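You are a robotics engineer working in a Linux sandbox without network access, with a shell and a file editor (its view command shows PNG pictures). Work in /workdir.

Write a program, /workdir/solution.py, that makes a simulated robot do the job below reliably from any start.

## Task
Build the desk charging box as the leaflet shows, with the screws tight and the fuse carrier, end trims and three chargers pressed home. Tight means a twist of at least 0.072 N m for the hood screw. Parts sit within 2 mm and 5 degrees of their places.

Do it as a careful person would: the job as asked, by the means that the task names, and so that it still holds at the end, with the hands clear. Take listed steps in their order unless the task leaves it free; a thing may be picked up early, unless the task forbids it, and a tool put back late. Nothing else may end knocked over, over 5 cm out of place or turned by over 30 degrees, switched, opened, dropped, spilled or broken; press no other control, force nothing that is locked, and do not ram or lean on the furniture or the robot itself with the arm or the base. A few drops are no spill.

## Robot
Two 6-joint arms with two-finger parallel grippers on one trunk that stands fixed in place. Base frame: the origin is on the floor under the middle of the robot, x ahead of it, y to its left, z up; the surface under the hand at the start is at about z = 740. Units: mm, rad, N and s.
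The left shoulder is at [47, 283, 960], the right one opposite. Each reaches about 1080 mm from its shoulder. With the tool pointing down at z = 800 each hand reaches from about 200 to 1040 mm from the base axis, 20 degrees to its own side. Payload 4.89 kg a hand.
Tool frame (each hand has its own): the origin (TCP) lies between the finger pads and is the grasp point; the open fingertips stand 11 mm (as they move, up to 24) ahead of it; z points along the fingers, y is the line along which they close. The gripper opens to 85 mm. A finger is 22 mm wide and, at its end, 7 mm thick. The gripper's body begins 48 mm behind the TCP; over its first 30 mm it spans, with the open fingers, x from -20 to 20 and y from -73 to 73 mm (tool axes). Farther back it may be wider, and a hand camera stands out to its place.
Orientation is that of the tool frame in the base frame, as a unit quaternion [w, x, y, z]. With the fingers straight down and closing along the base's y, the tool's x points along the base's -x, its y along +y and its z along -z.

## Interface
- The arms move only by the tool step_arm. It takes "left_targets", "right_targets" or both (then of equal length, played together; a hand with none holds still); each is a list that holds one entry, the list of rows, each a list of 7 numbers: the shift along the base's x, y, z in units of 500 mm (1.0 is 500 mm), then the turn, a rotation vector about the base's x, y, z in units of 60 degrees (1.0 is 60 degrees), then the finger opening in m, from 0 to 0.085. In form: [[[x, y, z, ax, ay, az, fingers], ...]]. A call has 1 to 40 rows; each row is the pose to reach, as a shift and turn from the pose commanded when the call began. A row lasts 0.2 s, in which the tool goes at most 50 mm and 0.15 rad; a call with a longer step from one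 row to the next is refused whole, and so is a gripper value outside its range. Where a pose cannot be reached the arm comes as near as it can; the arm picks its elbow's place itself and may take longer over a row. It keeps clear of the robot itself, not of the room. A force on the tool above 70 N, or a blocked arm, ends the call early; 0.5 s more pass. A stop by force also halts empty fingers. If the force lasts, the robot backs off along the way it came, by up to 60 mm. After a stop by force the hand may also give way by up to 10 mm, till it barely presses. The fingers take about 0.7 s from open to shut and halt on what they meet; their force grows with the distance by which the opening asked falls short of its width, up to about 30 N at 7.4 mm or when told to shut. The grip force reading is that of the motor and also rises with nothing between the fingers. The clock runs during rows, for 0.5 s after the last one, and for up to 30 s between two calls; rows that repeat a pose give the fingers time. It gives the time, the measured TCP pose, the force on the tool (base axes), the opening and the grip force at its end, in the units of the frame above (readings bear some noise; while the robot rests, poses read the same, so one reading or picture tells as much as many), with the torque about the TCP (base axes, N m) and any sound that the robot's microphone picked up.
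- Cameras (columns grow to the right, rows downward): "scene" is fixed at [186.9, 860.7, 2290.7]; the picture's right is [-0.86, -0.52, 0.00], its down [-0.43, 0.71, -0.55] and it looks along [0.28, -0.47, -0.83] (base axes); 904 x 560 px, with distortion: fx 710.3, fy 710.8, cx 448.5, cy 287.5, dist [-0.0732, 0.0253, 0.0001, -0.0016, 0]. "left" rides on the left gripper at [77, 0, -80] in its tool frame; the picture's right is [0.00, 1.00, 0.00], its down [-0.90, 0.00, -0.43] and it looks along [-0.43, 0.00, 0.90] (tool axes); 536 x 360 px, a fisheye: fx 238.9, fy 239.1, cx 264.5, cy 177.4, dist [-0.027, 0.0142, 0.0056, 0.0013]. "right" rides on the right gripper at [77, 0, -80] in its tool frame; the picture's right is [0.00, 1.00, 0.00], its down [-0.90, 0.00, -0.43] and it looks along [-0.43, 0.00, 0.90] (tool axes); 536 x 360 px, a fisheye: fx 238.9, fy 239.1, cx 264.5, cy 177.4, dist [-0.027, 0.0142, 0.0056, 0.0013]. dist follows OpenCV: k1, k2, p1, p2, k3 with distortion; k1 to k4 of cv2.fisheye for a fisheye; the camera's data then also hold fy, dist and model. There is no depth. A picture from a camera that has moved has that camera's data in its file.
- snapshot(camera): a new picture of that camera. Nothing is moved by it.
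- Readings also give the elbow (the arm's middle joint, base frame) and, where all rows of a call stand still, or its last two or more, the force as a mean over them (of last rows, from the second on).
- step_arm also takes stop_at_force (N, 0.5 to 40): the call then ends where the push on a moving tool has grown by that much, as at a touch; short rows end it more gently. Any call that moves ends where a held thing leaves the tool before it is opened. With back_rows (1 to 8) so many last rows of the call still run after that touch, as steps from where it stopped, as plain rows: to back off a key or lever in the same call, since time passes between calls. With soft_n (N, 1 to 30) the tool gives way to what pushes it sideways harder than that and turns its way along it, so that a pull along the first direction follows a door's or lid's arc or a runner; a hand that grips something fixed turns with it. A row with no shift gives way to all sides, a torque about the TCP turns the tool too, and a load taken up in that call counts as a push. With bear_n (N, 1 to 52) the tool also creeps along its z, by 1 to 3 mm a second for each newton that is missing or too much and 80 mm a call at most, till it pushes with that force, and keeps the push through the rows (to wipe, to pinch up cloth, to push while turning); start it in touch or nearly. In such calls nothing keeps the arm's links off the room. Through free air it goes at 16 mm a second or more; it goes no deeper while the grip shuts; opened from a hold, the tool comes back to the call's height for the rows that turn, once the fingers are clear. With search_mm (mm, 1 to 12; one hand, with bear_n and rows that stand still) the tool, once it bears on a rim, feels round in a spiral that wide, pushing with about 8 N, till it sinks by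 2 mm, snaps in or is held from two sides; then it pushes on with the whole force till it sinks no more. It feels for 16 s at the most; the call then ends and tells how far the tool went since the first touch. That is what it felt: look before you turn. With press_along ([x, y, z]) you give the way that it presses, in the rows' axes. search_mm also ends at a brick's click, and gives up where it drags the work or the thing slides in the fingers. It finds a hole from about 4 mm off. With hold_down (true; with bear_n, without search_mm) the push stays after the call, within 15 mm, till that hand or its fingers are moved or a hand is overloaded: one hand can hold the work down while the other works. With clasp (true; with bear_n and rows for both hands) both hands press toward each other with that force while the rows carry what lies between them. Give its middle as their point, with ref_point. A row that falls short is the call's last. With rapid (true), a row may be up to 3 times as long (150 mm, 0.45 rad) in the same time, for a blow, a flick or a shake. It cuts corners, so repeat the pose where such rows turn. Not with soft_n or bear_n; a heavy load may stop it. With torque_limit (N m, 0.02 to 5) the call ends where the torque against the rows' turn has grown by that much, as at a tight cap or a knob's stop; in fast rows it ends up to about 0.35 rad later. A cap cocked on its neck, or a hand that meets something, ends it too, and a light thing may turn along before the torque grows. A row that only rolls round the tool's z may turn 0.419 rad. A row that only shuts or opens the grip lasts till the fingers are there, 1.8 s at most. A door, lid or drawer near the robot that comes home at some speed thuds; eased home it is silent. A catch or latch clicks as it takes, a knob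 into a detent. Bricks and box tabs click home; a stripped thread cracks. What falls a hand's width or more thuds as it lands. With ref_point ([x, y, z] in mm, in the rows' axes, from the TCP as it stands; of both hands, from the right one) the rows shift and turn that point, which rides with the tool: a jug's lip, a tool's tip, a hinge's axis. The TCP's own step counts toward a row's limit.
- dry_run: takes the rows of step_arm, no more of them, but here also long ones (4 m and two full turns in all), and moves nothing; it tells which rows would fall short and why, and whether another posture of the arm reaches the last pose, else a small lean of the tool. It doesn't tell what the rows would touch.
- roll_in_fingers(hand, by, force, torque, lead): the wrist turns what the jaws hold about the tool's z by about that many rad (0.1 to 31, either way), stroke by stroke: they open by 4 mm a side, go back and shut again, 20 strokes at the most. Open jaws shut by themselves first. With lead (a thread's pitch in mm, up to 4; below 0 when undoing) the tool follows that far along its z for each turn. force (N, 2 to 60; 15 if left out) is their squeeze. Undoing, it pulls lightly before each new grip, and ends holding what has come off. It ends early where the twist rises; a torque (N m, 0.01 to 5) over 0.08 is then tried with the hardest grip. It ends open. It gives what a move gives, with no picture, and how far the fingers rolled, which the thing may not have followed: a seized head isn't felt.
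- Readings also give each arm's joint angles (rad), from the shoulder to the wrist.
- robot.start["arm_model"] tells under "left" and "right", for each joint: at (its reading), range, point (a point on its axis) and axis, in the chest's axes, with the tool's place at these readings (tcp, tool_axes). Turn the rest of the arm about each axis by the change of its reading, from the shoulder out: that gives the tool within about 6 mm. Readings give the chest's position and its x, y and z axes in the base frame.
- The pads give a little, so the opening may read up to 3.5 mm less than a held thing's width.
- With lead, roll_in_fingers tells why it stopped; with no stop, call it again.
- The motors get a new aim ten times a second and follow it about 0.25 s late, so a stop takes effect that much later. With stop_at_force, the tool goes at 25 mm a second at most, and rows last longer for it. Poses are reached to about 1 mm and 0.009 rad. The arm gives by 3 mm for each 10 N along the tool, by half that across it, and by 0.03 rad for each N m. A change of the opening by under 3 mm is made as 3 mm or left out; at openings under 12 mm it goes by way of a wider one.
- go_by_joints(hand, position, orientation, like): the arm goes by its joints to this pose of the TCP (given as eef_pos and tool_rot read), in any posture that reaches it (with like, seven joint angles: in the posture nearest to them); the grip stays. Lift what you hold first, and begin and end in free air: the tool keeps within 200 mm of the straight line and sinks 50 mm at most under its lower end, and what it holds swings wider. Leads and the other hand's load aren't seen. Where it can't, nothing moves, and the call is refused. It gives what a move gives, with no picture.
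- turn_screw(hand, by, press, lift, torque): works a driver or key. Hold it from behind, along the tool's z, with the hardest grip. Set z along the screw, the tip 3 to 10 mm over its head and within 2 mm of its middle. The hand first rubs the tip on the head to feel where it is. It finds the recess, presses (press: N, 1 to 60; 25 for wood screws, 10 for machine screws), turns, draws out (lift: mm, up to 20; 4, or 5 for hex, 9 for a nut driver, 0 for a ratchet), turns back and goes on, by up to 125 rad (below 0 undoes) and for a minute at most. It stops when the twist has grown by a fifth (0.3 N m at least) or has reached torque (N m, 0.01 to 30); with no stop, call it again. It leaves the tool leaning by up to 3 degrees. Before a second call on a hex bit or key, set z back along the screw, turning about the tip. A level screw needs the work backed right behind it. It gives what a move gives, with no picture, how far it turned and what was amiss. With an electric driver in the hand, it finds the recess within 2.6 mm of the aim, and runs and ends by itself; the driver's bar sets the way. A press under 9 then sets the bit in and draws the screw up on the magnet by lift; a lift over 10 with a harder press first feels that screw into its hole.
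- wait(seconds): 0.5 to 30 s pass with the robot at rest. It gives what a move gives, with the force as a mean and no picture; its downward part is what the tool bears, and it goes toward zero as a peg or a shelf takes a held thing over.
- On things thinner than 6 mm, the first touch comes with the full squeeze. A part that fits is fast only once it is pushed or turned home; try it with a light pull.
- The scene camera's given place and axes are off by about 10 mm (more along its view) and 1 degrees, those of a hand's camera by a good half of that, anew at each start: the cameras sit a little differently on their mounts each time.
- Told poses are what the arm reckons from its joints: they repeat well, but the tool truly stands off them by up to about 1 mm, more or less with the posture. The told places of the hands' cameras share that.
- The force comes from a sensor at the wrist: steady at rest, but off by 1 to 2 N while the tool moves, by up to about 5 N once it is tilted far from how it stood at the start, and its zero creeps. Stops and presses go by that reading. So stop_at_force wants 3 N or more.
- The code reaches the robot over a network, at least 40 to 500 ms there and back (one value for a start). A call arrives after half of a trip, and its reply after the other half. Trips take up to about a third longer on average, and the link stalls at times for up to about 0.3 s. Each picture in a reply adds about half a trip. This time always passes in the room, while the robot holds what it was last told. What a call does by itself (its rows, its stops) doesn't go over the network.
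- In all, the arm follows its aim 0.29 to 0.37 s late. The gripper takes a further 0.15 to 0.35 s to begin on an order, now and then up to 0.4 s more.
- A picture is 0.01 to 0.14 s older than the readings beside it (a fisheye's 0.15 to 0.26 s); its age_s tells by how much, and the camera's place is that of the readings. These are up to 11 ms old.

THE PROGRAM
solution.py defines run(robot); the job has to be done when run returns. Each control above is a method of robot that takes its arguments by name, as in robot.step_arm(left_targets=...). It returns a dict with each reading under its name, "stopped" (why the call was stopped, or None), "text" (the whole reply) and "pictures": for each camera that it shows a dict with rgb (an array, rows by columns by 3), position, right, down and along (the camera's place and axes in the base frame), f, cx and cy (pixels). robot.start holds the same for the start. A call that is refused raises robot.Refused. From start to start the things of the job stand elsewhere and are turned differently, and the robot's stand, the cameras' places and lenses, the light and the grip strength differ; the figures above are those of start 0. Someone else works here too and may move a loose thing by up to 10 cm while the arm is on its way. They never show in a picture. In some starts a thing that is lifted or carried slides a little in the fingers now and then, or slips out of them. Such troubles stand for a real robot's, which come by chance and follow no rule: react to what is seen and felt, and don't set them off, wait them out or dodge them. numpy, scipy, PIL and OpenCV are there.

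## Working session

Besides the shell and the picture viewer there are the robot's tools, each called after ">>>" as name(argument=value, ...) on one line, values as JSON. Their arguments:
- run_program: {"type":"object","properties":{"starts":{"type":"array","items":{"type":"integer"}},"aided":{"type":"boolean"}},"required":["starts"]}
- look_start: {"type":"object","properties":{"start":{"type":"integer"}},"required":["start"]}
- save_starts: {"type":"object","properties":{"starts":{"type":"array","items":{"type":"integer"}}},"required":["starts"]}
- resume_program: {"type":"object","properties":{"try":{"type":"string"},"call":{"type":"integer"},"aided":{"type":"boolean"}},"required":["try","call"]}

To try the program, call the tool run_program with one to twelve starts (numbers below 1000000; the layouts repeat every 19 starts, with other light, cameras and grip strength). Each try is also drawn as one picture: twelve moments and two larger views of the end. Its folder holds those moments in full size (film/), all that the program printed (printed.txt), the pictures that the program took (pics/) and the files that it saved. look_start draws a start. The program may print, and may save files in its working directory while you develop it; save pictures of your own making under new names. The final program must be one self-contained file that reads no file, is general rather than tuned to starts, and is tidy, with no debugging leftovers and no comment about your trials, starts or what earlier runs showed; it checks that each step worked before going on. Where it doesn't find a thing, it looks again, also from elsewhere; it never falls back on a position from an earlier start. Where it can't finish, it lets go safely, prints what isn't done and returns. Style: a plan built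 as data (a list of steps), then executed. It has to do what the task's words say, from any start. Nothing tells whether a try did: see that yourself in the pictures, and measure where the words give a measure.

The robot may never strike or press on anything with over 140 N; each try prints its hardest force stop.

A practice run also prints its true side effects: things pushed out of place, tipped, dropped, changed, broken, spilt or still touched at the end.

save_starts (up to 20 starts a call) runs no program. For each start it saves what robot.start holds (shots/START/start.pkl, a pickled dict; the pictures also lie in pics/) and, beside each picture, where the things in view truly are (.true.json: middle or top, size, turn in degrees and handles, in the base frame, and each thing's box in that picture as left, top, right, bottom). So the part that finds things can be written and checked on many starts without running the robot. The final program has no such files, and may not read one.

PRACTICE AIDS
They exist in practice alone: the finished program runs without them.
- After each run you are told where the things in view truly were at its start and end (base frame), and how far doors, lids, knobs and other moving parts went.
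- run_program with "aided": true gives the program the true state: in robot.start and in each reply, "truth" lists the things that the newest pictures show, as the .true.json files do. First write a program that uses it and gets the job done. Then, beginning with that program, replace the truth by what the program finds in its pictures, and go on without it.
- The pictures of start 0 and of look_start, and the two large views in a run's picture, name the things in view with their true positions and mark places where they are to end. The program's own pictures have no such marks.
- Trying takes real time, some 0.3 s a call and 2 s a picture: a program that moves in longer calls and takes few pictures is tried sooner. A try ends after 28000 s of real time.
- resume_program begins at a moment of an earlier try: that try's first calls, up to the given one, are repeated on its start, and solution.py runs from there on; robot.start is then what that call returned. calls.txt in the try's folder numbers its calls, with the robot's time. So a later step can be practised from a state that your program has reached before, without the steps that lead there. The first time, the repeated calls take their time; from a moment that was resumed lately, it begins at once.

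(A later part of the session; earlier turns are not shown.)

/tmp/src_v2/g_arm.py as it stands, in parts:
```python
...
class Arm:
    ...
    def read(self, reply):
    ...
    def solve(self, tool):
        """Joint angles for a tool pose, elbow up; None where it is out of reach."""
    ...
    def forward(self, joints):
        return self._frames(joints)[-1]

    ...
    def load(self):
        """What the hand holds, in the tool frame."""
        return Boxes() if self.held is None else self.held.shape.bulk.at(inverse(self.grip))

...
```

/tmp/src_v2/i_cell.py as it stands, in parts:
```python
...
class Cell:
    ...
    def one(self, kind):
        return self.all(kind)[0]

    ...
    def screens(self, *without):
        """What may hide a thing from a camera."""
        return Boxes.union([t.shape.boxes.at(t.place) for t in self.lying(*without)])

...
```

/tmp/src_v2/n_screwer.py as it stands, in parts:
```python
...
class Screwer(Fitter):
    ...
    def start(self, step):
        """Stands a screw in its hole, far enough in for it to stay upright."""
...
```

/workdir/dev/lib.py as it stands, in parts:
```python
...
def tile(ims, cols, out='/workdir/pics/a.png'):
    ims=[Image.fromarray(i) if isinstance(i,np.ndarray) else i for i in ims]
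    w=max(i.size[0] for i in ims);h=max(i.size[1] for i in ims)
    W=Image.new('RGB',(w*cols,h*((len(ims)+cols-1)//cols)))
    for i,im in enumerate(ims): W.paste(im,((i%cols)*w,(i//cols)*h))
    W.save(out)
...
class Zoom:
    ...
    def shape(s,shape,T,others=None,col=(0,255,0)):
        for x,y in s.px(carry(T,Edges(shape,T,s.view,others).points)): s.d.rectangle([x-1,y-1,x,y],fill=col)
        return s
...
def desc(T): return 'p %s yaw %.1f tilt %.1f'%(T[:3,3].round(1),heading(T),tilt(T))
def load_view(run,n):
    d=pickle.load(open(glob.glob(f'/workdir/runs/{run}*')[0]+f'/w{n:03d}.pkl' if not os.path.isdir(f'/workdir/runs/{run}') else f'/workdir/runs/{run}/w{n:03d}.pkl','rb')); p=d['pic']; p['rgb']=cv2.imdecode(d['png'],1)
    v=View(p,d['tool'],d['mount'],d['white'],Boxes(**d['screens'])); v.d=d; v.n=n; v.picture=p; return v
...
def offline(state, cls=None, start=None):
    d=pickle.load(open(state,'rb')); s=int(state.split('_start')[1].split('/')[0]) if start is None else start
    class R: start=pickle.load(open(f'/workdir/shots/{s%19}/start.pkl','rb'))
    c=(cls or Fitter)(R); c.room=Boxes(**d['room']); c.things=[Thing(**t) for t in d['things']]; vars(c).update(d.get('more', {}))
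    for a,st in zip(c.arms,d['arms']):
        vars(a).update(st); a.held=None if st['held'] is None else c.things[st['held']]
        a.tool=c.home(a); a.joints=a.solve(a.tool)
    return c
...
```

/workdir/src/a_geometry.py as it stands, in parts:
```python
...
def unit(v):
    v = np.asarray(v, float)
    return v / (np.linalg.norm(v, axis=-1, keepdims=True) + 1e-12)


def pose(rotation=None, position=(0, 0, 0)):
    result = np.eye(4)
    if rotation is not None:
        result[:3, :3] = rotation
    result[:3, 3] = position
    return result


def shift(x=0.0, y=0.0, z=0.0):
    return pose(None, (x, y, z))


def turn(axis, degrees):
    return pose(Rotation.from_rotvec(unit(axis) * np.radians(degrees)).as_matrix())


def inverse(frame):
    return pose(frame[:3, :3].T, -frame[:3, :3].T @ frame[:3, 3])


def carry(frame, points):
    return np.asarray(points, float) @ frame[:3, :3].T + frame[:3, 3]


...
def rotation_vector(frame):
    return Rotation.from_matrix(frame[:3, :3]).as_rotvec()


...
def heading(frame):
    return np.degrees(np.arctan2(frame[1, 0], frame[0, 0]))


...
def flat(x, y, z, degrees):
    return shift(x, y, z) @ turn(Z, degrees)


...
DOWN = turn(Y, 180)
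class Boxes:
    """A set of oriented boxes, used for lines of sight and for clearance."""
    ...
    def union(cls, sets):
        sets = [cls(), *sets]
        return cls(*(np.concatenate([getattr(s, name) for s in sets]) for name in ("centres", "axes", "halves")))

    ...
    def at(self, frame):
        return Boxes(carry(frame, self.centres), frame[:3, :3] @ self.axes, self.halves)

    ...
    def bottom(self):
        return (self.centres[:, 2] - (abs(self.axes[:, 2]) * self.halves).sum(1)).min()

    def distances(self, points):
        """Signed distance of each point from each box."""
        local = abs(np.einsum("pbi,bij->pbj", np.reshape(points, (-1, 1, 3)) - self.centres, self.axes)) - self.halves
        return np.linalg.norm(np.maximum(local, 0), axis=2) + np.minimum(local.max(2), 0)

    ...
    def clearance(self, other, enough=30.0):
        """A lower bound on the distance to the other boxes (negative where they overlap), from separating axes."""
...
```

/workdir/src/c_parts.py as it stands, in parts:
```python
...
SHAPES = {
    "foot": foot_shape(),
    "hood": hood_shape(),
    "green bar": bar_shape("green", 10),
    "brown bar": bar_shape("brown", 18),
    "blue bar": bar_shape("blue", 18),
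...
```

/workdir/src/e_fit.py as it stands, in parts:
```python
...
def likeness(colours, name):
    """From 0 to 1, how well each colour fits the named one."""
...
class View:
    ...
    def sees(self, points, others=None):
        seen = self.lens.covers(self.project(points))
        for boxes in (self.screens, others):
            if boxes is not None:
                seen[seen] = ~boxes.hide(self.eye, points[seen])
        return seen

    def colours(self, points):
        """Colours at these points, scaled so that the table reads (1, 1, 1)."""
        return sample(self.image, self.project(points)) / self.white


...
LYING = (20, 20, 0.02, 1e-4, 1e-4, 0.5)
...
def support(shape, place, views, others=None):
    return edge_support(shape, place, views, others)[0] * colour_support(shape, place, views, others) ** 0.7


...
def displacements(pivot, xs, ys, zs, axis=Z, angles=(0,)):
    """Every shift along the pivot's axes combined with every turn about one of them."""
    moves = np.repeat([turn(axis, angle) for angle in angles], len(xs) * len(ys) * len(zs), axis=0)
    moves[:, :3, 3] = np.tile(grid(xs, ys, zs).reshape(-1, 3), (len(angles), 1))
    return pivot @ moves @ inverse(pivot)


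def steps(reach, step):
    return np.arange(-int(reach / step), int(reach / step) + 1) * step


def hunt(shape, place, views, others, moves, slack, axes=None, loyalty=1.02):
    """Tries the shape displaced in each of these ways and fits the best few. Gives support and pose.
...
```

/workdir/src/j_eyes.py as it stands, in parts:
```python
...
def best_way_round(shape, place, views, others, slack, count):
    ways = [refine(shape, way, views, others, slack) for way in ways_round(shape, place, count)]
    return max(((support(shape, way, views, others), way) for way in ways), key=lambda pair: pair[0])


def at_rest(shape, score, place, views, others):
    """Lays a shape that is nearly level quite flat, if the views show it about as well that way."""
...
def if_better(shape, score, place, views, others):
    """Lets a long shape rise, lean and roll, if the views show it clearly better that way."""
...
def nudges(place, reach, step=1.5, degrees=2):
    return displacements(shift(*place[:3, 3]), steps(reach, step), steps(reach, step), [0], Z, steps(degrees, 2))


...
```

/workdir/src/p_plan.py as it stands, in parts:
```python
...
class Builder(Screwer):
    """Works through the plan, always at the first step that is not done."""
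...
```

```bash
cd /workdir && cat src/e_fit.py | sed -n 1,260p; grep -n "bar" src/c_parts.py
```

```text
# ---------------------------------------------------------------- fitting shapes to pictures

# Ranges of log(red / green), log(green / blue) and brightness, with the table's grey as the unit.
COLOURS = {
    "black": ((-0.09, 0.22), (-0.11, 0.35), (0.0, 0.55)),
    "hole": ((-2.0, 2.0), (-2.0, 2.0), (0.0, 0.55)),
    "blue": ((-1.5, -0.12), (-1.2, -0.30), (0.25, 2.5)),
    "green": ((-1.5, -0.10), (0.35, 1.2), (0.3, 2.5)),
    "brown": ((0.30, 0.60), (0.12, 0.60), (0.3, 1.05)),
    "orange": ((0.52, 1.6), (0.36, 2.0), (0.3, 2.5)),
    "red": ((0.55, 2.0), (-0.15, 0.2), (0.3, 2.5)),
    "grey": ((-0.03, 0.14), (-0.06, 0.19), (0.45, 1.25)),
    "white": ((-0.02, 0.11), (-0.02, 0.15), (0.65, 3.0)),
    "steel": ((-0.05, 0.35), (-0.06, 0.2), (0.35, 2.0)),
    "brass": ((0.12, 0.6), (0.55, 2.5), (0.15, 2.5)),
    "copper": ((-0.5, 0.7), (-0.7, 0.9), (0.25, 2.5)),
    "wood": ((0.12, 0.25), (0.22, 0.45), (0.4, 1.5)),
}


def likeness(colours, name):
    """From 0 to 1, how well each colour fits the named one."""
    logs = np.log(colours + 0.04)
    features = logs[..., 0] - logs[..., 1], logs[..., 1] - logs[..., 2], colours.max(-1)
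    excess = sum((np.maximum(0, np.maximum(low - value, value - high)) / soft) ** 2
                 for value, (low, high), soft in zip(features, COLOURS[name], (0.06, 0.07, 0.13)))
    return np.exp(-excess)


class View:
    """One picture of a hand camera, with where it was taken from and what of the robot stood in it."""

    def __init__(self, picture, tool, mount, white, screens):
        self.lens = Lens(picture)
        self.tool = tool
        self.camera = tool @ mount
        self.eye = self.camera[:3, 3]
        self.into = inverse(self.camera)
        self.image = picture["rgb"].astype(np.float32)
        self.white = np.asarray(white, np.float32)
        self.screens = screens

    def project(self, points):
        return self.lens.project(carry(self.into, points))

    def rays(self, pixels):
        return self.lens.rays(pixels) @ self.camera[:3, :3].T

    def sees(self, points, others=None):
        seen = self.lens.covers(self.project(points))
        for boxes in (self.screens, others):
            if boxes is not None:
                seen[seen] = ~boxes.hide(self.eye, points[seen])
        return seen

    def colours(self, points):
        """Colours at these points, scaled so that the table reads (1, 1, 1)."""
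        return sample(self.image, self.project(points)) / self.white


class Edges:
    """The edge points of a placed shape that one view shows, in the shape's frame."""

    def __init__(self, shape, place, view, others=None, stride=1):
        eye = carry(inverse(place), view.eye)
        points, alongs, outs, radii, marks = (
            values[::stride] for values in (shape.points, shape.alongs, shape.outs, shape.radii, shape.marks))
        lifted = points + 0.25 * outs
        seen = marks > 0
        if radii.any():
            core = points - outs * (radii * np.sqrt(2))[:, None]
            sideways = unit(np.cross(alongs, core - eye))
            facing = (sideways * outs).sum(1)
            points = core + sideways * (np.sign(facing) * radii)[:, None]
            seen &= (radii == 0) | (abs(facing) > 0.7)
        seen[seen] = view.sees(carry(place, lifted[seen]), others)
        seen[seen] = ~shape.boxes.hide(eye, lifted[seen])
        self.view, self.points = view, points[seen]
        relative = view.into @ place
        alongs = alongs[seen] @ relative[:3, :3].T
        self.pixels, self.normals, length = view.lens.line(carry(relative, self.points), alongs)
        self.weight = np.minimum(1, length * shape.spacing * stride / 2) * marks[seen]

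    def match(self, reach):
        """Finds the picture's edges nearby: their offsets in pixels and how clear they are."""
        offsets, values, slope = profiles(self.view.image, self.pixels, self.normals, reach)
        self.places, heights = peaks(offsets, np.linalg.norm(slope, axis=2))
        contrast = heights / (1.2 + 0.012 * values[:, 1:-1].mean(2))
        self.quality = contrast ** 2 / (contrast ** 2 + 4)
        return self


def matched_edges(shape, place, views, others, reach, stride=1):
    every = [Edges(shape, place, view, others, stride) for view in views]
    return [edges.match(reach) for edges in every if len(edges.points) > 2]


FREE = (20, 20, 20, 0.5, 0.5, 0.5)
LYING = (20, 20, 0.02, 1e-4, 1e-4, 0.5)


def refine(shape, place, views, others=None, slack=FREE, axes=None, reaches=(5, 3, 2, 1.5), stride=1):
    """Moves the shape onto the pictures' edges. slack tells how freely, along and about the given axes."""
    first = place
    axes = np.eye(3) if axes is None else axes[:3, :3]
    stiffness = np.diag(1 / np.square(slack)) * 2
    for reach in reaches:
        data = matched_edges(shape, place, views, others, reach, stride)
        if not data:
            break
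        for spread in (0.6 * reach, 0.4 * reach, 0.3 * reach):
            pivot = pose(axes, carry(place, shape.middle))
            drift = inverse(pivot) @ place @ inverse(first) @ pivot
            system, target = stiffness.copy(), -stiffness @ np.r_[drift[:3, 3], rotation_vector(drift)]
            for edges in data:
                view, normals, weight = edges.view, edges.normals, edges.weight
                points = carry(place, edges.points)
                seen = carry(view.into, points)
                misses = edges.places - ((view.lens.project(seen) - edges.pixels) * normals).sum(1)[:, None]
                trust = edges.quality / (1 + (misses / spread) ** 2) ** 2
                best = (np.arange(len(trust)), trust.argmax(1))
                pull = view.lens.slope(seen, normals) @ view.into[:3, :3] @ axes
                rows = np.c_[pull, np.cross((points - pivot[:3, 3]) @ axes, pull)]
                system += rows.T @ (rows * (weight * trust[best])[:, None])
                target += rows.T @ (weight * trust[best] * misses[best])
            place = pivot @ twist(np.linalg.solve(system, target)) @ inverse(pivot) @ place
    return place


def edge_support(shape, place, views, others=None):
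    """The share of the shape's visible edges that the pictures show, and how much edge was in sight."""
    found = total = 0.0
    for edges in matched_edges(shape, place, views, others, 2):
        found += edges.weight @ (edges.quality * np.exp(-(edges.places / 1.2) ** 2)).max(1)
        total += edges.weight.sum()
    return found / (total + 5), total


def facing_skin(shape, place, view, others=None):
    eye = carry(inverse(place), view.eye)
    lifted = shape.skin + 0.25 * shape.normals
    seen = (unit(eye - shape.skin) * shape.normals).sum(1) > 0.2
    seen[seen] = view.sees(carry(place, lifted[seen]), others)
    seen[seen] = ~shape.boxes.hide(eye, lifted[seen])
    return np.flatnonzero(seen)


def colour_support(shape, place, views, others=None):
    """How well the pictures show the shape's colours on its faces; small patches count for more than their size."""
    sums, counts = np.zeros((2, len(shape.colours)))
    for view in views:
        seen = facing_skin(shape, place, view, others)
        colours = view.colours(carry(place, shape.skin[seen]))
        for index, name in enumerate(shape.colours):
            chosen = shape.tints[seen] == index
            sums[index] += likeness(colours[chosen], name).sum()
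            counts[index] += chosen.sum()
    weights = np.sqrt(counts)
    return weights @ (sums / np.maximum(counts, 1)) / (weights.sum() + 0.2)


def support(shape, place, views, others=None):
    return edge_support(shape, place, views, others)[0] * colour_support(shape, place, views, others) ** 0.7


def sphere_points(count):
    height = (np.arange(count) + 0.5) / count
    angle = np.arange(count) * np.pi * (3 - np.sqrt(5))
    return np.stack([np.sqrt(1 - height ** 2) * np.cos(angle), np.sqrt(1 - height ** 2) * np.sin(angle), height], 1)


CUBE_TURNS = Rotation.create_group("O").as_matrix()


class Patch:
    """The piece of a picture round a point, with its edges sorted by direction."""

    def __init__(self, view, point, radius, colours):
        self.view = view
        scale = view.lens.focal[0] / np.linalg.norm(point - view.eye)
        middle, half = view.project(point), 1.25 * (radius + 14) * scale + 4
        self.corner = np.clip(np.round(middle - half), 0, view.lens.size - 8).astype(int)
        far = np.clip(np.round(middle + half), self.corner + 8, view.lens.size).astype(int)
        image = cv2.GaussianBlur(view.image[self.corner[1]:far[1], self.corner[0]:far[0]], (0, 0), 0.8)
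        self.likeness = [likeness(image / view.white, name) for name in colours]
        down, right = np.gradient(image, axis=(0, 1))
        xx, xy, yy = (cv2.GaussianBlur((a * b).sum(2), (0, 0), 1.0)
                      for a, b in ((right, right), (right, down), (down, down)))
        self.angle = np.arctan2(2 * xy, xx - yy) / 2
        contrast = np.hypot(2 * xy, xx - yy) / (1.5 + 0.015 * image.mean(2)) ** 2
        self.strength = contrast / (contrast + 4) * (np.hypot(2 * xy, xx - yy) / (xx + yy + 1e-6)) ** 4
        self.blur = max(1.0, 1.3 * scale)

    def planes(self, point, radius, colour):
        """For edge pixels on or beside the colour: the normal of the plane through eye and edge, and a weight."""
        beside = cv2.dilate(cv2.blur(self.likeness[colour], (3, 3)), np.ones((5, 5)))
        row, column = np.nonzero(self.strength * beside > 0.15)
        pixels, angle = np.c_[column, row] + self.corner, self.angle[row, column]
        rays = self.view.rays(pixels)
        normals = unit(np.cross(rays, self.view.rays(pixels + np.c_[-np.sin(angle), np.cos(angle)])))
        depth = np.linalg.norm(point - self.view.eye)
        aside = np.linalg.norm(np.cross(rays, point - self.view.eye), axis=1)
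        weights = (self.strength * beside)[row, column] * np.exp(-(aside / (radius + 3)) ** 6)
        return normals, weights * self.view.sees(self.view.eye + depth * rays)

    def edge_maps(self):
        bins = np.arange(8) * np.pi / 8
        maps = [self.strength * np.maximum(np.cos(2 * (self.angle - b)), 0) ** 3 for b in bins]
        square = np.ones((2 * int(self.blur / 1.5) + 1,) * 2)
        return np.stack([cv2.GaussianBlur(cv2.dilate(m.astype(np.float32), square), (0, 0), self.blur / 1.5)
                         for m in maps])

    def look_up(self, maps, layers, pixels):
        spot = np.clip(np.round(pixels - self.corner).astype(int), 0, np.array(maps.shape[:0:-1]) - 1)
        return maps[layers, spot[..., 1], spot[..., 0]]


def displacements(pivot, xs, ys, zs, axis=Z, angles=(0,)):
    """Every shift along the pivot's axes combined with every turn about one of them."""
    moves = np.repeat([turn(axis, angle) for angle in angles], len(xs) * len(ys) * len(zs), axis=0)
    moves[:, :3, 3] = np.tile(grid(xs, ys, zs).reshape(-1, 3), (len(angles), 1))
    return pivot @ moves @ inverse(pivot)


def steps(reach, step):
    return np.arange(-int(reach / step), int(reach / step) + 1) * step


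def hunt(shape, place, views, others, moves, slack, axes=None, loyalty=1.02):
    """Tries the shape displaced in each of these ways and fits the best few. Gives support and pose.

    A displaced fit wins only if its support is greater by the factor loyalty.
    """
    lines, length, tints, area = np.zeros(len(moves)), 5.0, np.zeros(len(moves)), 1.0
    for view in views:
        edges, skin = Edges(shape, place, view, others, 2), facing_skin(shape, place, view, others)
        if len(edges.points) < 5 or not len(skin):
            continue
        chosen = slice(None, None, len(edges.points) // 300 + 1)
        skin = skin[np.random.default_rng(0).permutation(len(skin))[:300]]
        points = carry(place, np.r_[edges.points[chosen], shape.skin[skin]])
        nearest = points[np.argsort(np.linalg.norm(points - view.eye, axis=1))[len(points) // 4]]
        travel = np.ptp(moves[:, :3, :3] @ nearest + moves[:, :3, 3], axis=0).max()
        piece = Patch(view, nearest, 2 * shape.radius + travel, shape.colours)
        layers = np.round(np.arctan2(*edges.normals[chosen].T[::-1]) * 8 / np.pi).astype(int) % 8
        weights = np.bincount(shape.tints[skin])[shape.tints[skin]] ** -0.5
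        edge_maps, colour_maps = piece.edge_maps(), np.stack(piece.likeness)
        for batch in np.array_split(np.arange(len(moves)), len(moves) // 400 + 1):
            into = (view.into @ moves[batch]).astype(np.float32)
            pixels = view.lens.project(points.astype(np.float32) @ into[:, :3, :3].transpose(0, 2, 1)
                                       + into[:, None, :3, 3])
            lines[batch] += piece.look_up(edge_maps, layers, pixels[:, :len(layers)]) @ edges.weight[chosen]
            tints[batch] += piece.look_up(colour_maps, shape.tints[skin], pixels[:, len(layers):]) @ weights
        length, area = length + edges.weight[chosen].sum(), area + weights.sum()
    trials = []
    for index in np.argsort(-lines * tints)[:40]:
        if len(trials) < 3 and all(max(gap(moves[index] @ place, other)) > 3 for other in trials):
            trials.append(moves[index] @ place)
50:def bar_shape(colour, height):
63:    "green bar": bar_shape("green", 10),
64:    "brown bar": bar_shape("brown", 18),
65:    "blue bar": bar_shape("blue", 18),
91:    "bar board": board_shape(99, 194.5, [(x + 3.5 * side, x + 7.5 * side, y - 5, y + 5, 12, 28, "wood")
100:BARS = tuple(colour + " bar" for colour in LANES)
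101:BOARDS = ("bar board", "module board", "tray")
106:    """The half turn after which a trim or a bar has the same outline as before."""
```

```bash
cd /workdir && cat dev/lib.py; sed -n '/^\[108 /,/^\[120 /p' runs/042_start123/log.txt | grep -v step_arm | cut -c1-200; grep -h "large.*bar" runs/042_start123/log.txt | head -8; grep -l "meet the robot" runs/0[3-4]*/log.txt | wc -l;  grep -c "meet the robot" runs/0[3-4]*/log.txt | grep -v ":0"
```

```text
"""loads src/*.py into one namespace, plus offline helpers"""
import glob, pickle, os, json, time
for _f in sorted(glob.glob('/workdir/src/*.py')):
    exec(compile(open(_f).read(), _f, 'exec'))
log=print
def rel(A, B):
    r = inverse(A) @ B; return '%s %s' % (r[:3, 3].round(2), np.degrees(rotation_vector(r)).round(1))
from PIL import Image, ImageDraw
np.set_printoptions(suppress=True, linewidth=170, precision=2)
def tile(ims, cols, out='/workdir/pics/a.png'):
    ims=[Image.fromarray(i) if isinstance(i,np.ndarray) else i for i in ims]
    w=max(i.size[0] for i in ims);h=max(i.size[1] for i in ims)
    W=Image.new('RGB',(w*cols,h*((len(ims)+cols-1)//cols)))
    for i,im in enumerate(ims): W.paste(im,((i%cols)*w,(i//cols)*h))
    W.save(out)
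def q2R(q): return Rotation.from_quat([q[1], q[2], q[3], q[0]]).as_matrix()
def table_white(pics):
    px=np.concatenate([p['rgb'][20:200:3,90:440:3].reshape(-1,3) for p in pics]).astype(float)
    ch=px/px.sum(1,keepdims=True).clip(1); ok=(abs(ch-1/3).max(1)<0.06)&(px.mean(1)>70)
    return np.median(px[ok],0)
def old_views(run):
    V=[pickle.load(open(f,'rb')) for f in sorted(glob.glob(f'/workdir/runs/{run}/v*.pkl'))]
    out=[None]*len(V)
    for h in ('left','right'):
        ids=[i for i,v in enumerate(V) if v['cam']==h]
        if not ids: continue
        m=find_mount([V[i]['pic'] for i in ids[:4]]); w=table_white([V[i]['pic'] for i in ids])
        for i in ids:
            p=V[i]['pic']; R=Rotation.from_matrix(np.column_stack([p['right'],p['down'],p['along']])).as_matrix()@MOUNT[:3,:3].T
            T=pose(R,V[i]['p']); out[i]=View(p,T,m,w,gripper_boxes(85).grown(1).at(T)); out[i].truth=V[i]['truth']; out[i].hand=h
    return out
class Zoom:
    def __init__(s, view, P, half, size=420, gain=1, gamma=1, up=None):
        w=unit(np.asarray(P,float)-view.eye); r=unit(np.cross(w,up if up is not None else (Z if abs(w[2])<.97 else X))); u=np.cross(r,w)
        s.view=view; s.P=np.asarray(P,float); s.r=r; s.u=u; s.w=w; s.k=size/2/half; s.size=size
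        t=(np.arange(size)+.5-size/2)/s.k; G=s.P+t[None,:,None]*r-t[:,None,None]*u; uv=view.project(G).astype(np.float32)
        im=cv2.remap(view.image,uv[...,0],uv[...,1],cv2.INTER_CUBIC)
        s.im=Image.fromarray((255*np.clip(im*gain/255,0,1)**gamma).astype(np.uint8)); s.d=ImageDraw.Draw(s.im)
    def px(s,Q):
        d=np.asarray(Q,float)-s.view.eye; q=s.view.eye+d*((s.P-s.view.eye)@s.w/(d@s.w))[...,None]-s.P
        return np.stack([q@s.r,-q@s.u],-1)*s.k+s.size/2
    def shape(s,shape,T,others=None,col=(0,255,0)):
        for x,y in s.px(carry(T,Edges(shape,T,s.view,others).points)): s.d.rectangle([x-1,y-1,x,y],fill=col)
        return s
    def text(s,t): s.d.text((3,3),str(t),fill=(255,255,0)); return s
def ortho(view,T,xr,yr,k=8,gain=1,gamma=1,step=5,label=''):
    xs=np.arange(xr[0],xr[1],1/k)+.5/k; ys=np.arange(yr[1],yr[0],-1/k)-.5/k
    G=carry(T,np.stack(np.broadcast_arrays(xs[None],ys[:,None],0.),-1)); uv=view.project(G).astype(np.float32)
    im=Image.fromarray((255*np.clip(cv2.remap(view.image,uv[...,0],uv[...,1],cv2.INTER_CUBIC)*gain/255,0,1)**gamma).astype(np.uint8)); d=ImageDraw.Draw(im,'RGBA')
    for x in np.arange(np.ceil(xr[0]/step)*step,xr[1],step): u=(x-xr[0])*k; d.line([(u,0),(u,len(ys))],fill=(255,255,0,45)); d.text((u+1,0),'%g'%x,fill=(255,255,0,255))
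    for y in np.arange(np.ceil(yr[0]/step)*step,yr[1],step): v=(yr[1]-y)*k; d.line([(0,v),(len(xs),v)],fill=(255,255,0,45)); d.text((0,v+1),'%g'%y,fill=(255,255,0,255))
    d.text((30,12),label,fill=(0,255,255,255)); return im
def desc(T): return 'p %s yaw %.1f tilt %.1f'%(T[:3,3].round(1),heading(T),tilt(T))
def load_view(run,n):
    d=pickle.load(open(glob.glob(f'/workdir/runs/{run}*')[0]+f'/w{n:03d}.pkl' if not os.path.isdir(f'/workdir/runs/{run}') else f'/workdir/runs/{run}/w{n:03d}.pkl','rb')); p=d['pic']; p['rgb']=cv2.imdecode(d['png'],1)
    v=View(p,d['tool'],d['mount'],d['white'],Boxes(**d['screens'])); v.d=d; v.n=n; v.picture=p; return v
def load_views(run):
    r=run if os.path.isdir(f'/workdir/runs/{run}') else os.path.basename(glob.glob(f'/workdir/runs/{run}*')[0])
    return [load_view(r,n) for n in range(len(glob.glob(f'/workdir/runs/{r}/w*.pkl')))]
def offline(state, cls=None, start=None):
    d=pickle.load(open(state,'rb')); s=int(state.split('_start')[1].split('/')[0]) if start is None else start
    class R: start=pickle.load(open(f'/workdir/shots/{s%19}/start.pkl','rb'))
    c=(cls or Fitter)(R); c.room=Boxes(**d['room']); c.things=[Thing(**t) for t in d['things']]; vars(c).update(d.get('more', {}))
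    for a,st in zip(c.arms,d['arms']):
        vars(a).update(st); a.held=None if st['held'] is None else c.things[st['held']]
        a.tool=c.home(a); a.joints=a.solve(a.tool)
    return c
def draw_screw(z,T,col=(0,255,0)):
    n=z.size; yy,xx=np.mgrid[:n,:n]; m=np.zeros((n,n),np.uint8)
    for b,(x,y) in zip(BEADS,z.px(carry(T,BEADS[:,:3]))): m|=((xx-x)**2+(yy-y)**2<(b[3]*z.k)**2)
    for cnt in cv2.findContours(m,cv2.RETR_LIST,cv2.CHAIN_APPROX_NONE)[0]:
        for x,y in cnt[::3,0]: z.d.point((int(x),int(y)),fill=col)
    return z
NAME={'charging box foot':'foot','green busbar':'green bar','brown busbar':'brown bar','blue busbar':'blue bar','fuse block':'fuse block','switch module':'switch','socket module':'socket','usb module':'usb','window hood':'hood','fuse carrier':'fuse carrier','hood screw':'screw','end trim':'trim','cube charger':'charger'}
def all_truth(V):
    out={}
    for v in V:
        for t in v.d['truth'] or []: out[(t['name'],*np.round(np.array(t['centre'][:2])/3))]=dict(t,kind=NAME.get(t['name'],t['name']))
    return list(out.values())
def survey_views(run):
    V=load_views(run); out=[]
    for h in ('right','left'):
        W=[v for v in V if v.d['hand']==h]; m=find_mount([v.picture for v in W[:4]])
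        N=[View(v.picture,v.tool,m,(1,1,1),v.screens) for v in W]; w=table_grey(N[:4])
        for n,v in zip(N,W): n.white=w.astype(np.float32); n.d=v.d; n.n=v.n; n.picture=v.picture
        out+=N
    return sorted(out,key=lambda v:v.n)
[108 733s]     picture 43 right
[108 736s] small screw 0.97 [ 604.2 -331.2  742. ] y99.7 t78.0
[108 736s] VS foot d[-1.5 -0.1 -0. ] yaw -0 tilt 0/0
[108 736s] VS hood d[-1.1  0.3 -0. ] yaw -0 tilt 0/0
[108 736s] VS green bar d[-0.9  0.8  0. ] yaw -0 tilt 0/0
[108 736s] VS brown bar d[-0.6  0.6 -0. ] yaw -0 tilt 0/0
[108 736s] VS blue bar d[-0.1  0.6 -0. ] yaw -0 tilt 0/0
[108 736s] VS fuse block d[-0.4 -0.   0. ] yaw 0 tilt 0/0
[108 736s] VS fuse carrier d[-0.5  0.3  0. ] yaw -22 tilt 90/90
[108 736s] VS switch d[0.2 0.  3.6] yaw -0 tilt 0/0
[108 736s] VS socket d[0.4 0.4 0.5] yaw -0 tilt 0/0
[108 736s] VS socket d[-0.  -0.2  0.5] yaw 1 tilt 0/0
[108 736s] VS socket d[-0.4 -0.1  0.4] yaw -0 tilt 17/17
[108 736s] VS usb d[ 0.3 -0.2  0.1] yaw 0 tilt 17/17
[108 736s] VS trim d[-0.3  0.4 -0. ] yaw -0 tilt 0/0
[108 736s] VS trim d[-0.5  0.5 -0.9] yaw 0 tilt 0/0
[108 736s] VS charger d[ -0.4 -67.3  -1. ] yaw 0 tilt 0/0
[108 736s] VS charger d[-0.4  0.4 -0.6] yaw -0 tilt 0/0
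[108 736s] VS charger d[  -0.2 -135.4   -0.3] yaw -0 tilt 0/0
[108 736s] VS screw d[-0.3  0.3 -0. ] yaw 117 tilt 0/0
[108 736s] VS screw d[-0.8  3.3 -1.3] yaw 10 tilt 29/0
[108 736s] VS screw d[-1.1  0.6  0.6] yaw 128 tilt 78/78
[108 736s] VS screw d[-1.2 -0.4  0.7] yaw -78 tilt 78/78
[108 736s] RSS 293
[108 736s] snap 108 {}
[108 736s] STEP fit green bar (34, 0.0, 8.0) 0
[110 740s]     picture 44 right
[113 744s]     picture 45 right
[113 747s]   box 0.65 [-0.13  0.37 -0.35] [-0.   0.   0.2]
[115 752s]     picture 46 right
[118 757s]     picture 47 right
[118 759s] examine green bar 0.70 [738.5 -62.6 762.1] y90.0 t40.4
[118 759s]   TRUTH d[-5.3  2.4 -1.1] yaw -0 tilt 40/0
[118 759s] take green bar right 10.0 [-35.   23.8   5. ] y-180.0 t90.0 4.5
[120 762s]     picture 48 right
[19 100s] large green bar 0.52 [746.1 -64.2 762. ] y89.9 t0.0
[19 120s] large brown bar 0.49 [782.4 -64.4 762. ] y89.9 t0.0
[19 138s] large blue bar 0.53 [818.9 -64.4 762. ] y90.0 t0.0
[19 201s] large bar board 0.55 [828.1 -64.9 740. ] y-0.0 t0.0
[296 1089s] large green bar 0.38 [526.8 312.2 762. ] y92.2 t0.0
[296 1093s] large green bar 0.49 [523.5 297.  752. ] y91.8 t0.0
[296 1099s] large green bar 0.75 [519.1 297.5 740. ] y91.8 t0.0
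[296 1104s] large green bar 0.75 [519.1 297.5 740. ] y91.8 t0.0
2
runs/042_start122/log.txt:21
runs/042_start123/log.txt:9
```

```bash
cd /workdir && sed -n 45,60p src/c_parts.py; sed -n 85,110p src/c_parts.py; sed -n 260,275p src/e_fit.py; cat > /tmp/t20.py <<'EOF'
exec(open('/workdir/dev/lib.py').read())
run='042_start123'
V=[load_view(run,n) for n in (46,47,48)]
c=offline('/workdir/runs/042_start123/state_0108.pkl',Builder)
b=c.one('green bar'); ims=[]
for v in V:
    print([ (t['name'],t['centre'],t['yaw']) for t in v.d['truth'] if 'bar' in t['name']])
others=c.screens(b)
for v in V:
    P=b.centre+np.clip((v.eye-b.centre)[1],-70,70)*Y
    ims.append(Zoom(v,P,45,520,gain=1.2).shape(b.shape,b.place,others).im)
tile(ims,3)
print(support(b.shape,b.place,V[:2],others))
s,p=hunt(b.shape,b.place,V[:2],others,nudges(shift(*b.centre),9),LYING); print(s,desc(p))
print(if_better(b.shape,s,p,V[:2],others))
EOF
python3 /tmp/t20.py
```

```text
    solids = [(-22.4, 22.4, -22.4, 22.4, 20, 36, colour), (-19.7, 19.7, -19.7, 19.7, 36, 41, colour), *extras]
    solids += [(-22.4, 22.4, side * 19.1, side * 22.4, 0, 20, colour) for side in SIDES]
    return Shape(solids, [patch(*hole, 41, "hole") for hole in holes], twins=twins)


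def bar_shape(colour, height):
    return Shape([(-126.5, 126.5, -2.5, 2.5, 0, height, colour)], [patch(-122, 122, -1.4, 1.4, height, "copper")],
                 twins=[HALF_TURN], spacing=3)


def board_shape(half_x, half_y, fixtures=(), twins=()):
    return Shape([(-half_x, half_x, -half_y, half_y, 0, 12, "wood"), *fixtures], twins=twins, spacing=4)


PINS = ((-2.4, 2.4, 7, 15.8), (7.45, 14.75, -12.2, -7.4), (-14.75, -7.45, -12.2, -7.4))
SHAPES = {
                    [*[(-13, 13, 20.9 * side, 20.6 * side, 131, 195.2, "black") for side in SIDES],
                     patch(-5.1, 5.1, -1.2, 1.2, 225.7, "white"), patch(-1.2, 1.2, -5.1, 5.1, 225.7, "white")],
                    spacing=2,
                    bulk=[(-21, 21, -21, 21, 117, 226), (-31, 21, -14, 14, 92, 117), (-3, 3, -3, 3, 5, 92)]),
    "stand": Shape([(-35, 35, -52.5, 52.5, 0, 70, "wood")], rings=[(0, 0, 70, 4)], twins=[HALF_TURN], spacing=2),
    "module board": board_shape(134.5, 99.5, twins=[HALF_TURN]),
    "bar board": board_shape(99, 194.5, [(x + 3.5 * side, x + 7.5 * side, y - 5, y + 5, 12, 28, "wood")
                                         for x in (-82, -46, -10) for y in (-90, 90) for side in SIDES]),
    "tray": board_shape(99.2, 104.5, [(-86, -62, -33, 92, 12, 20, "wood"),
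                                      *[(46, 81, y + 17 * side, y + 21 * side, 12, 34, "wood")
                                        for y in (-68, 0, 68) for side in SIDES]]),
    "leaflet": Shape([(0, 5, -210, 210, 4, 303, "white")], spacing=4, bulk=[(-2, 60, -213, 213, 0, 308)]),
}
COUNTS = {"socket": 3, "trim": 2, "charger": 3, "screw": 4}
LEAFLET_LEAN = 30.0
BARS = tuple(colour + " bar" for colour in LANES)
BOARDS = ("bar board", "module board", "tray")
PARTS = [kind for kind in SHAPES if kind not in ("foot", "driver", "stand", "leaflet", *BOARDS)]


def upside_down(kind):
    """The half turn after which a trim or a bar has the same outline as before."""
    return shift(z=SHAPES[kind].high[2]) @ turn(Y, 180)


TRIM_OVER = upside_down("trim")
            trials.append(moves[index] @ place)
    trials = [refine(shape, trial, views, others, slack, axes, (3, 2, 1.5)) for trial in [place, *trials]]
    scores = [support(shape, trial, views, others) for trial in trials]
    best = int(np.argmax(np.array(scores) * np.r_[loyalty, np.ones(len(scores) - 1)]))
    return scores[best], trials[best]


def dark_spot(place, radius, views, others, reach=3.5):
    """The middle of a round hole near the origin of a pose, in its xy plane; None if it does not show."""
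    offsets = steps(reach + radius + 2, 0.2)
    plane = grid(offsets, offsets, [0])[:, :, 0]
    distance = np.linalg.norm(grid(*[steps(radius + 2, 0.2)] * 2), axis=2)
    disc, ring = (mask.astype(np.float32)
                  for mask in (distance < radius, (distance > radius) & (distance < radius + 2)))
    contrast, count = 0.0, 1e-6
    for view in views:
[('green busbar', [747.0, -65.0, 767.0], -90.0), ('brown busbar', [783.0, -65.0, 771.0], -90.0), ('blue busbar', [819.0, -65.0, 771.0], -90.0)]
[('green busbar', [747.0, -65.0, 767.0], -90.0), ('brown busbar', [783.0, -65.0, 771.0], -90.0), ('blue busbar', [819.0, -65.0, 771.0], -90.0)]
[('green busbar', [747.0, -65.0, 767.0], -90.0), ('brown busbar', [783.0, -65.0, 771.0], -90.0), ('blue busbar', [819.0, -65.0, 771.0], -90.0)]
0.4861214947692651
0.49657751940634776 p [746.4 -64.4 762. ] yaw 89.9 tilt 0.0
(np.float64(0.6993784463357184), array([[  0.  ,  -0.76,   0.65, 738.47],
       [  1.  ,   0.  ,   0.  , -62.61],
       [ -0.  ,   0.65,   0.76, 762.15],
       [  0.  ,   0.  ,   0.  ,   1.  ]]))
```

View /workdir/pics/a.png

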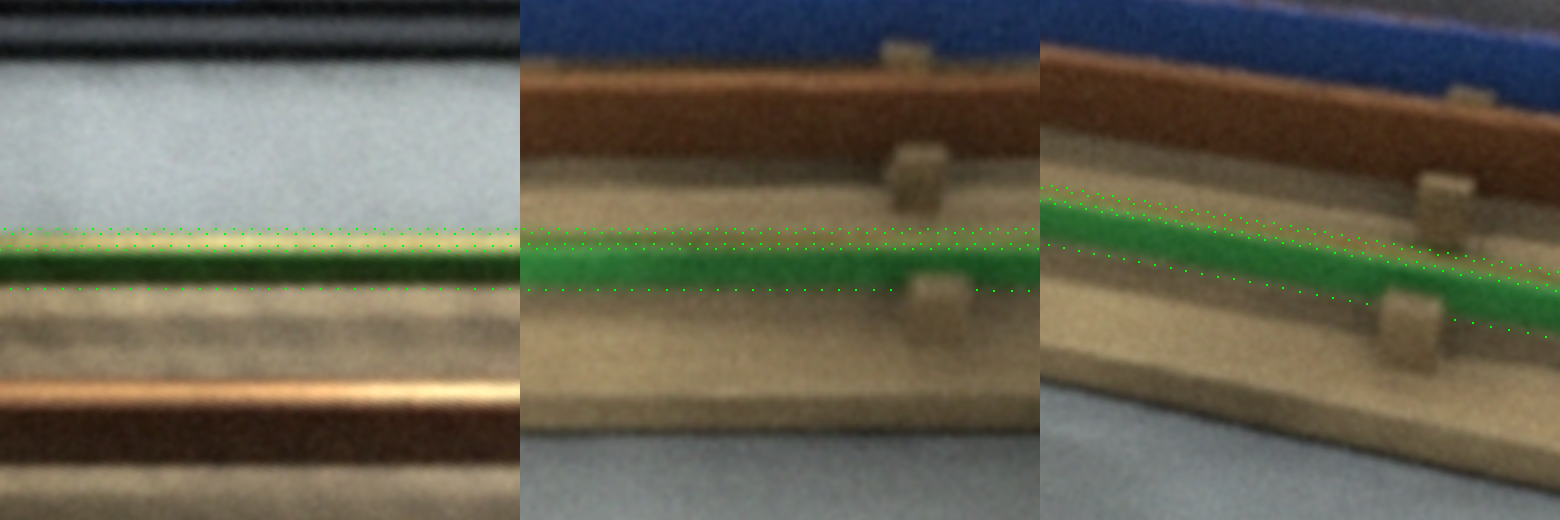

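```bash
cd /workdir && ls /tmp/t1*.py /tmp/*.pkl 2>/dev/null; cat /tmp/t13.py; cat /tmp/t12.py | head -50
```

```text
/tmp/barcases.pkl
/tmp/inhand.pkl
/tmp/prof.pkl
/tmp/t1.py
/tmp/t10.py
/tmp/t11.py
/tmp/t12.py
/tmp/t13.py
exec(open('/workdir/dev/lib.py').read())
import sys
log=lambda *a:None
cases=pickle.load(open('/tmp/barcases.pkl','rb'))
def new(shape,place,views,others):
    place = hunt(shape, place, views, others, nudges(shift(*carry(place,shape.middle)), 9), LYING)[1]
    leans = np.degrees(steps(9, 3) / shape.radius)
    def slid(place,axis,angles,reach):
        moves = displacements(flat(*carry(place, shape.middle), heading(place)), [0], steps(reach, 1.5), steps(reach, 1.5), axis, angles)
        return hunt(shape, place, views, others, moves, (5, 5, 5, 0.05, 0.05, 0.05))
    first=(support(shape,place,views,others),place)
    place=slid(place,Y,leans,9)[1]
    pivot=flat(*carry(place, shape.middle), heading(place))
    tr=[slid(about(pivot,turn(X,roll))@place,X,[0],12) for roll in steps(90,30)]
    tr=[at_rest(shape,*t,views,others) for t in tr]+[first]
    def merit(t):
        sunk=others.distances(carry(t[1],shape.middle+np.outer(steps(120,20),X))).min()
        level=abs(t[1][2,1:3]).max()>np.cos(.15)
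        return t[0]*(1.15 if level else 1)*(0.5 if sunk<0 else 1)*(0.5 if shape.bulk.at(t[1]).bottom()<TABLE-2.5 else 1)
    return max(tr,key=merit)
def old(shape,place,views,others):
    place = hunt(shape, place, views, others, nudges(shift(*carry(place,shape.middle)), 9), LYING)[1]
    score, place = best_way_round(shape, place, views, others, LYING, 1)
    return if_better(shape, score, place, views, others) if score<.5 else (score,place)
k=int(sys.argv[1]); out=[]
for run,kind,ns,T,sc,ds in cases[k::2]:
    V=[load_view(run,n) for n in ns]; th=V[-1].d['things']; shape=SHAPES[kind]
    others=Boxes.union([SHAPES[q].boxes.at(p) for q,p in th if q!=kind]); P0=dict(th)[kind]
    row=[]
    for f in (old,new):
        t=time.time(); s,P=f(shape,P0,V,others); e=carry(P,shape.middle)-T['centre']; e=np.hypot(e@P[:3,0],0),np.linalg.norm(e-(e@P[:3,0])*P[:3,0])
        fold=lambda t: min(t,180-t); row+=[s,*e,abs(fold(tilt(P))-fold(T['tilt']))]
    print(run[:3],run[-3:],kind[:3],ns[-1],len(ns),'t%d'%T['tilt'],'old %.2f %4.1f %4.1f %3.0f | new %.2f %4.1f %4.1f %3.0f'%tuple(row),'%.0fs'%(time.time()-t),flush=True)
exec(open('/workdir/dev/lib.py').read())
import re
cases=[]
for d in sorted(glob.glob('/workdir/runs/04[01]*')):
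    run=os.path.basename(d); L=open(d+'/log.txt').read().split('\n')
    for i,l in enumerate(L):
        m=re.search(r'examine (\w+ bar) ([\d.]+) (.*)',l)
        if not m: continue
        ns=[]; j=i-1
        while j>0 and not re.search(r'\] (STEP|examine|large|take|drag|set aside|searching)',L[j]):
            p=re.search(r'  picture (\d+)',L[j])
            if p: ns.insert(0,int(p[1]))
            j-=1
        four=any('  lane' in x for x in L[i-3:i]); ns=ns[-4 if four else -2:]
        if len(ns)<2: continue
        d0=pickle.load(open(f'{d}/w{ns[-1]:03d}.pkl','rb'))
        T=[t for t in d0['truth'] or [] if NAME.get(t['name'])==m[1]]
        if not T or m[1] not in dict(d0['things']): continue
        T=T[0]
        if T['tilt']==0 and abs(T['centre'][2]-762-SHAPES[m[1]].high[2]/2)<1 and 'large' not in L[j] and float(m[2])>.5: continue
        cases.append((run,m[1],ns,T,m[2],m[3]))
pickle.dump(cases,open('/tmp/barcases.pkl','wb')); print(len(cases),collections.Counter(len(c[2]) for c in cases))
```

```bash
cd /workdir && sed -i 's#04\[01\]\*#04[012]*#; s#four=any(.*#four=any("  lane" in x for x in L[i-3:i]) or (run.startswith("042") and len(ns)>=4); ns=ns[-4 if four else -2:]#; s#float(m\[2\])>.5: continue#float(m[2])>.55 and m[3].endswith("t0.0"): continue#' /tmp/t12.py && python3 /tmp/t12.py && cat > /tmp/t21.py <<'EOF'
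exec(open('/workdir/dev/lib.py').read())
import sys
log=lambda *a:None
cases=pickle.load(open('/tmp/barcases.pkl','rb'))
def beside(shape, place, views, others):
    """share of bar colour just outside the outline"""
    tot=n=0
    for view in views:
        eye=carry(inverse(place),view.eye)
        xs=steps(110,5)
        c=np.array([(0,y,z) for y in (-2.5,2.5) for z in (0,shape.high[2])])
        d=unit((shape.middle-eye)*(0,1,1)); s=np.cross(X,d)
        ang=((c-eye)@s)/((c-eye)@d)
        for k,sg in ((ang.argmin(),-1),(ang.argmax(),1)):
            for off in (1.5,2.5):
                P=carry(place,c[k]+sg*off*s+xs[:,None]*X); ok=view.sees(P,others)
                if ok.any(): tot+=likeness(view.colours(P[ok]),shape.colours[0] if shape.colours[0]!='copper' else shape.colours[1]).sum(); n+=ok.sum()
    return tot/max(n,1)
def cands(shape,place,views,others):
    place = hunt(shape, place, views, others, nudges(shift(*carry(place,shape.middle)), 9), LYING)[1]
    leans = np.degrees(steps(9, 3) / shape.radius)
    out=[]
    base=pose(np.column_stack([place[:3,0],unit(np.cross(Z,place[:3,0])),np.cross(place[:3,0],unit(np.cross(Z,place[:3,0])))]),carry(place,shape.middle))
    for roll in (0,90,180,270):
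        way=base@turn(X,roll)@shift(*-shape.middle)
        for angles,reach in ((leans,9),([0],12)):
            pivot=flat(*carry(way, shape.middle), heading(way))
            s,way=hunt(shape,way,views,others,displacements(pivot,[0],steps(reach,1.5),steps(reach,1.5),Y,angles),(5,5,5,1e-3,.05,.05),pivot)
        s2,way2=at_rest(shape,s,way,views,others)
        for s,w in ((s,way),(s2,way2)):
            out.append(dict(s=s,P=w,b=beside(shape,w,views,others),sunk=others.distances(carry(w,shape.middle+np.outer(steps(120,20),X))).min(),bottom=shape.bulk.at(w).bottom(),clear=shape.bulk.at(w).clearance(others,10)))
    return out,(support(shape,place,views,others),place,beside(shape,place,views,others))
def old(shape,place,views,others):
    place = hunt(shape, place, views, others, nudges(shift(*carry(place,shape.middle)), 9), LYING)[1]
    score, place = best_way_round(shape, place, views, others, LYING, 1)
    return if_better(shape, score, place, views, others) if score<.5 else (score,place)
k=int(sys.argv[1]); out=[]
for run,kind,ns,T,sc,ds in cases[k::2]:
    V=[load_view(run,n) for n in ns]; th=V[-1].d['things']; shape=SHAPES[kind]
    others=Boxes.union([SHAPES[q].boxes.at(p) for q,p in th if q!=kind]); P0=dict(th)[kind]
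    out.append(dict(run=run,kind=kind,ns=ns,T=T,P0=P0,old=old(shape,P0,V,others),new=cands(shape,P0,V,others),foot=dict(th).get('foot')))
pickle.dump(out,open(f'/tmp/barres{k}.pkl','wb'))
EOF
export OMP_NUM_THREADS=1; (time (timeout 570 python3 /tmp/t21.py 0 & timeout 570 python3 /tmp/t21.py 1; wait)) 2>&1 | tail -5; ls -la /tmp/barres*
```

```text
211 Counter({4: 119, 2: 92})

real	9m30.022s
user	18m24.817s
sys	0m14.068sls: cannot access '/tmp/barres*': No such file or directory
```

```bash
cd /workdir && export OMP_NUM_THREADS=1; sed -i 's#^pickle.dump(out.*##; s#foot=dict(th).get(.foot.)))#&; pickle.dump(out,open(f"/tmp/barres{k}.pkl","wb"))#' /tmp/t21.py; (nohup python3 /tmp/t21.py 0 >/tmp/o0 2>&1 &); (nohup python3 /tmp/t21.py 1 >/tmp/o1 2>&1 &)
cat dev/build.sh; cat dev/full.py | head -40; grep -n "^ *22[789] \|^ *159 " runs/042_start122/calls.txt | cut -c1-300; python3 - <<'EOF'
import pickle
s=pickle.load(open('/workdir/shots/0/start.pkl','rb'))
import numpy as np
np.set_printoptions(suppress=True,precision=2)
for h in ('left','right'): print(np.array(s['arm_model'][h]['range']).T, s['arm_model'][h]['point'][0])
EOF
```

```text
#!/bin/bash
# build.sh [extra dev files... | state.pkl]  -> solution.py
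cd /workdir; cat src/*.py > solution.py
for f in "$@"; do
  if [[ $f == *.pkl ]]; then echo "_STATE = '$(base64 -w0 $f)'" >> solution.py; else cat $f >> solution.py; fi
done
python3 -c "import ast;ast.parse(open('/workdir/solution.py').read())" && wc -l solution.py


def log_done(c, step):
    if step.action == 'survey':
        for t in c.things:
            if t.kind in _NAME.values(): log('VS', t.kind, versus(c, t))
    elif step.kind: log('DONE', step, versus(c, c.seated(step)))
    import resource; log('RSS', resource.getrusage(0).ru_maxrss // 1000)
    snap(c)
def run(robot):
    robot = _Spy(robot); c = restore(robot, Builder) if _STATE else Builder(robot)
    try:
        left = c.build(PLAN); c.finish(); print('LEFT %d' % len(left) if left else 'BUILT'); log('END', len(left))
    except Exception:
        log(_tb.format_exc()); print(_tb.format_exc()[-300:])
    snap(c)
159:159 509.7 s wait
227:227 691.0 s snapshot
228:228 696.4 s step_arm
229:229 698.2 s step_arm
[[-2.97 -1.66  0.    0.03 -1.15 -2.97 -3.05]
 [ 2.97  1.95  0.    2.86  4.76  2.97  3.05]] [60.0, 420.0, 0.0]
[[-2.97 -1.66  0.    0.03 -1.15 -2.97 -3.05]
 [ 2.97  1.95  0.    2.86  4.76  2.97  3.05]] [60.0, -420.0, 0.0]
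```

```bash
cd /workdir && cat > dev/probe_body.py <<'EOF'
def run(robot):
    import pickle, time
    c = Builder(robot); rng = np.random.default_rng(1); out = []; t0 = time.time()
    while len(out) < 1500 and time.time() - t0 < 500:
        arm = c.arms[len(out) % 2]
        tl = rng.choice((0, 15, 30, 30, 45, 60, 75))
        tool = shift(rng.uniform(300, 640), -arm.sign * rng.uniform(-50, 650), rng.uniform(760, 1050)) @ turn(Z, rng.uniform(0, 360)) @ turn(Y, tl) @ turn(Z, rng.uniform(0, 360)) @ DOWN
        j = arm.solve(tool)
        if j is None or j[2] < 1.9: continue
        poses = [arm.forward(q) for q in np.linspace(arm.joints, j, 7)[1:]]
        rows = [[*(p[:3, 3] - arm.tool[:3, 3]) / 500, *rotation_vector(p @ inverse(arm.tool)) / (np.pi / 3), .085] for p in poses]
        try: text = robot.dry_run(**{arm.name + "_targets": [np.array(rows).tolist()]})['text']
        except robot.Refused as e: text = 'REFUSED ' + str(e)
        out.append((arm.name, j, tool, text))
    pickle.dump(out, open('probe.pkl', 'wb')); print(len(out))
EOF
dev/build.sh dev/hooks.py dev/probe_body.py
```

```text
3107 solution.py
```

>>> run_program(starts=[0], aided=true)

```text
start 0: the program ran to its end; ended at 78 s after 1500 calls; force stops 0; side effects: none; picture: runs/043_start0/film.png
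truly, at the start (base frame, mm): charging box foot middle [672.0, 4.0, 762.0], turned -94.0 degrees; green busbar middle [797.0, -15.0, 767.0], turned -90.0 degrees; brown busbar middle [833.0, -15.0, 771.0], turned -90.0 degrees; blue busbar middle [869.0, -15.0, 771.0], turned -90.0 degrees; fuse block middle [685.0, 438.0, 761.0], turned -110.0 degrees; switch module middle [744.0, 365.0, 774.0], turned -91.0 degrees; socket module middle [676.0, 358.0, 772.0], turned -128.0 degrees; socket module middle [924.0, 361.0, 772.0], turned -175.0 degrees; socket module middle [918.0, 203.0, 768.0], turned -79.0 degrees; usb module middle [769.0, 297.0, 772.0], turned 105.0 degrees; window hood middle [933.0, -15.0, 775.0], turned -90.0 degrees; fuse carrier middle [797.0, 226.0, 756.0], turned -87.0 degrees; hood screw middle [651.0, -459.0, 743.0], turned 125.0 degrees; end trim middle [746.0, -302.0, 758.0], turned 0.0 degrees; end trim middle [746.0, -397.0, 758.0], turned 0.0 degrees; cube charger middle [826.0, -295.0, 778.0], turned -90.0 degrees
truly, at the end (base frame, mm): charging box foot middle [672.0, 4.0, 762.0], turned -94.0 degrees; green busbar middle [797.0, -15.0, 767.0], turned -90.0 degrees; brown busbar middle [833.0, -15.0, 771.0], turned -90.0 degrees; blue busbar middle [869.0, -15.0, 771.0], turned -90.0 degrees; fuse block middle [685.0, 438.0, 761.0], turned -110.0 degrees; switch module middle [744.0, 365.0, 774.0], turned -91.0 degrees; socket module middle [676.0, 358.0, 772.0], turned -128.0 degrees; socket module middle [924.0, 361.0, 772.0], turned -175.0 degrees; socket module middle [918.0, 203.0, 768.0], turned -79.0 degrees; usb module middle [769.0, 297.0, 772.0], turned 105.0 degrees; window hood middle [933.0, -15.0, 775.0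], turned -90.0 degrees; fuse carrier middle [797.0, 226.0, 756.0], turned -87.0 degrees; hood screw middle [651.0, -459.0, 743.0], turned 125.0 degrees; end trim middle [746.0, -302.0, 758.0], turned 0.0 degrees; end trim middle [746.0, -397.0, 758.0], turned 0.0 degrees; cube charger middle [826.0, -295.0, 778.0], turned -90.0 degrees
1500
```

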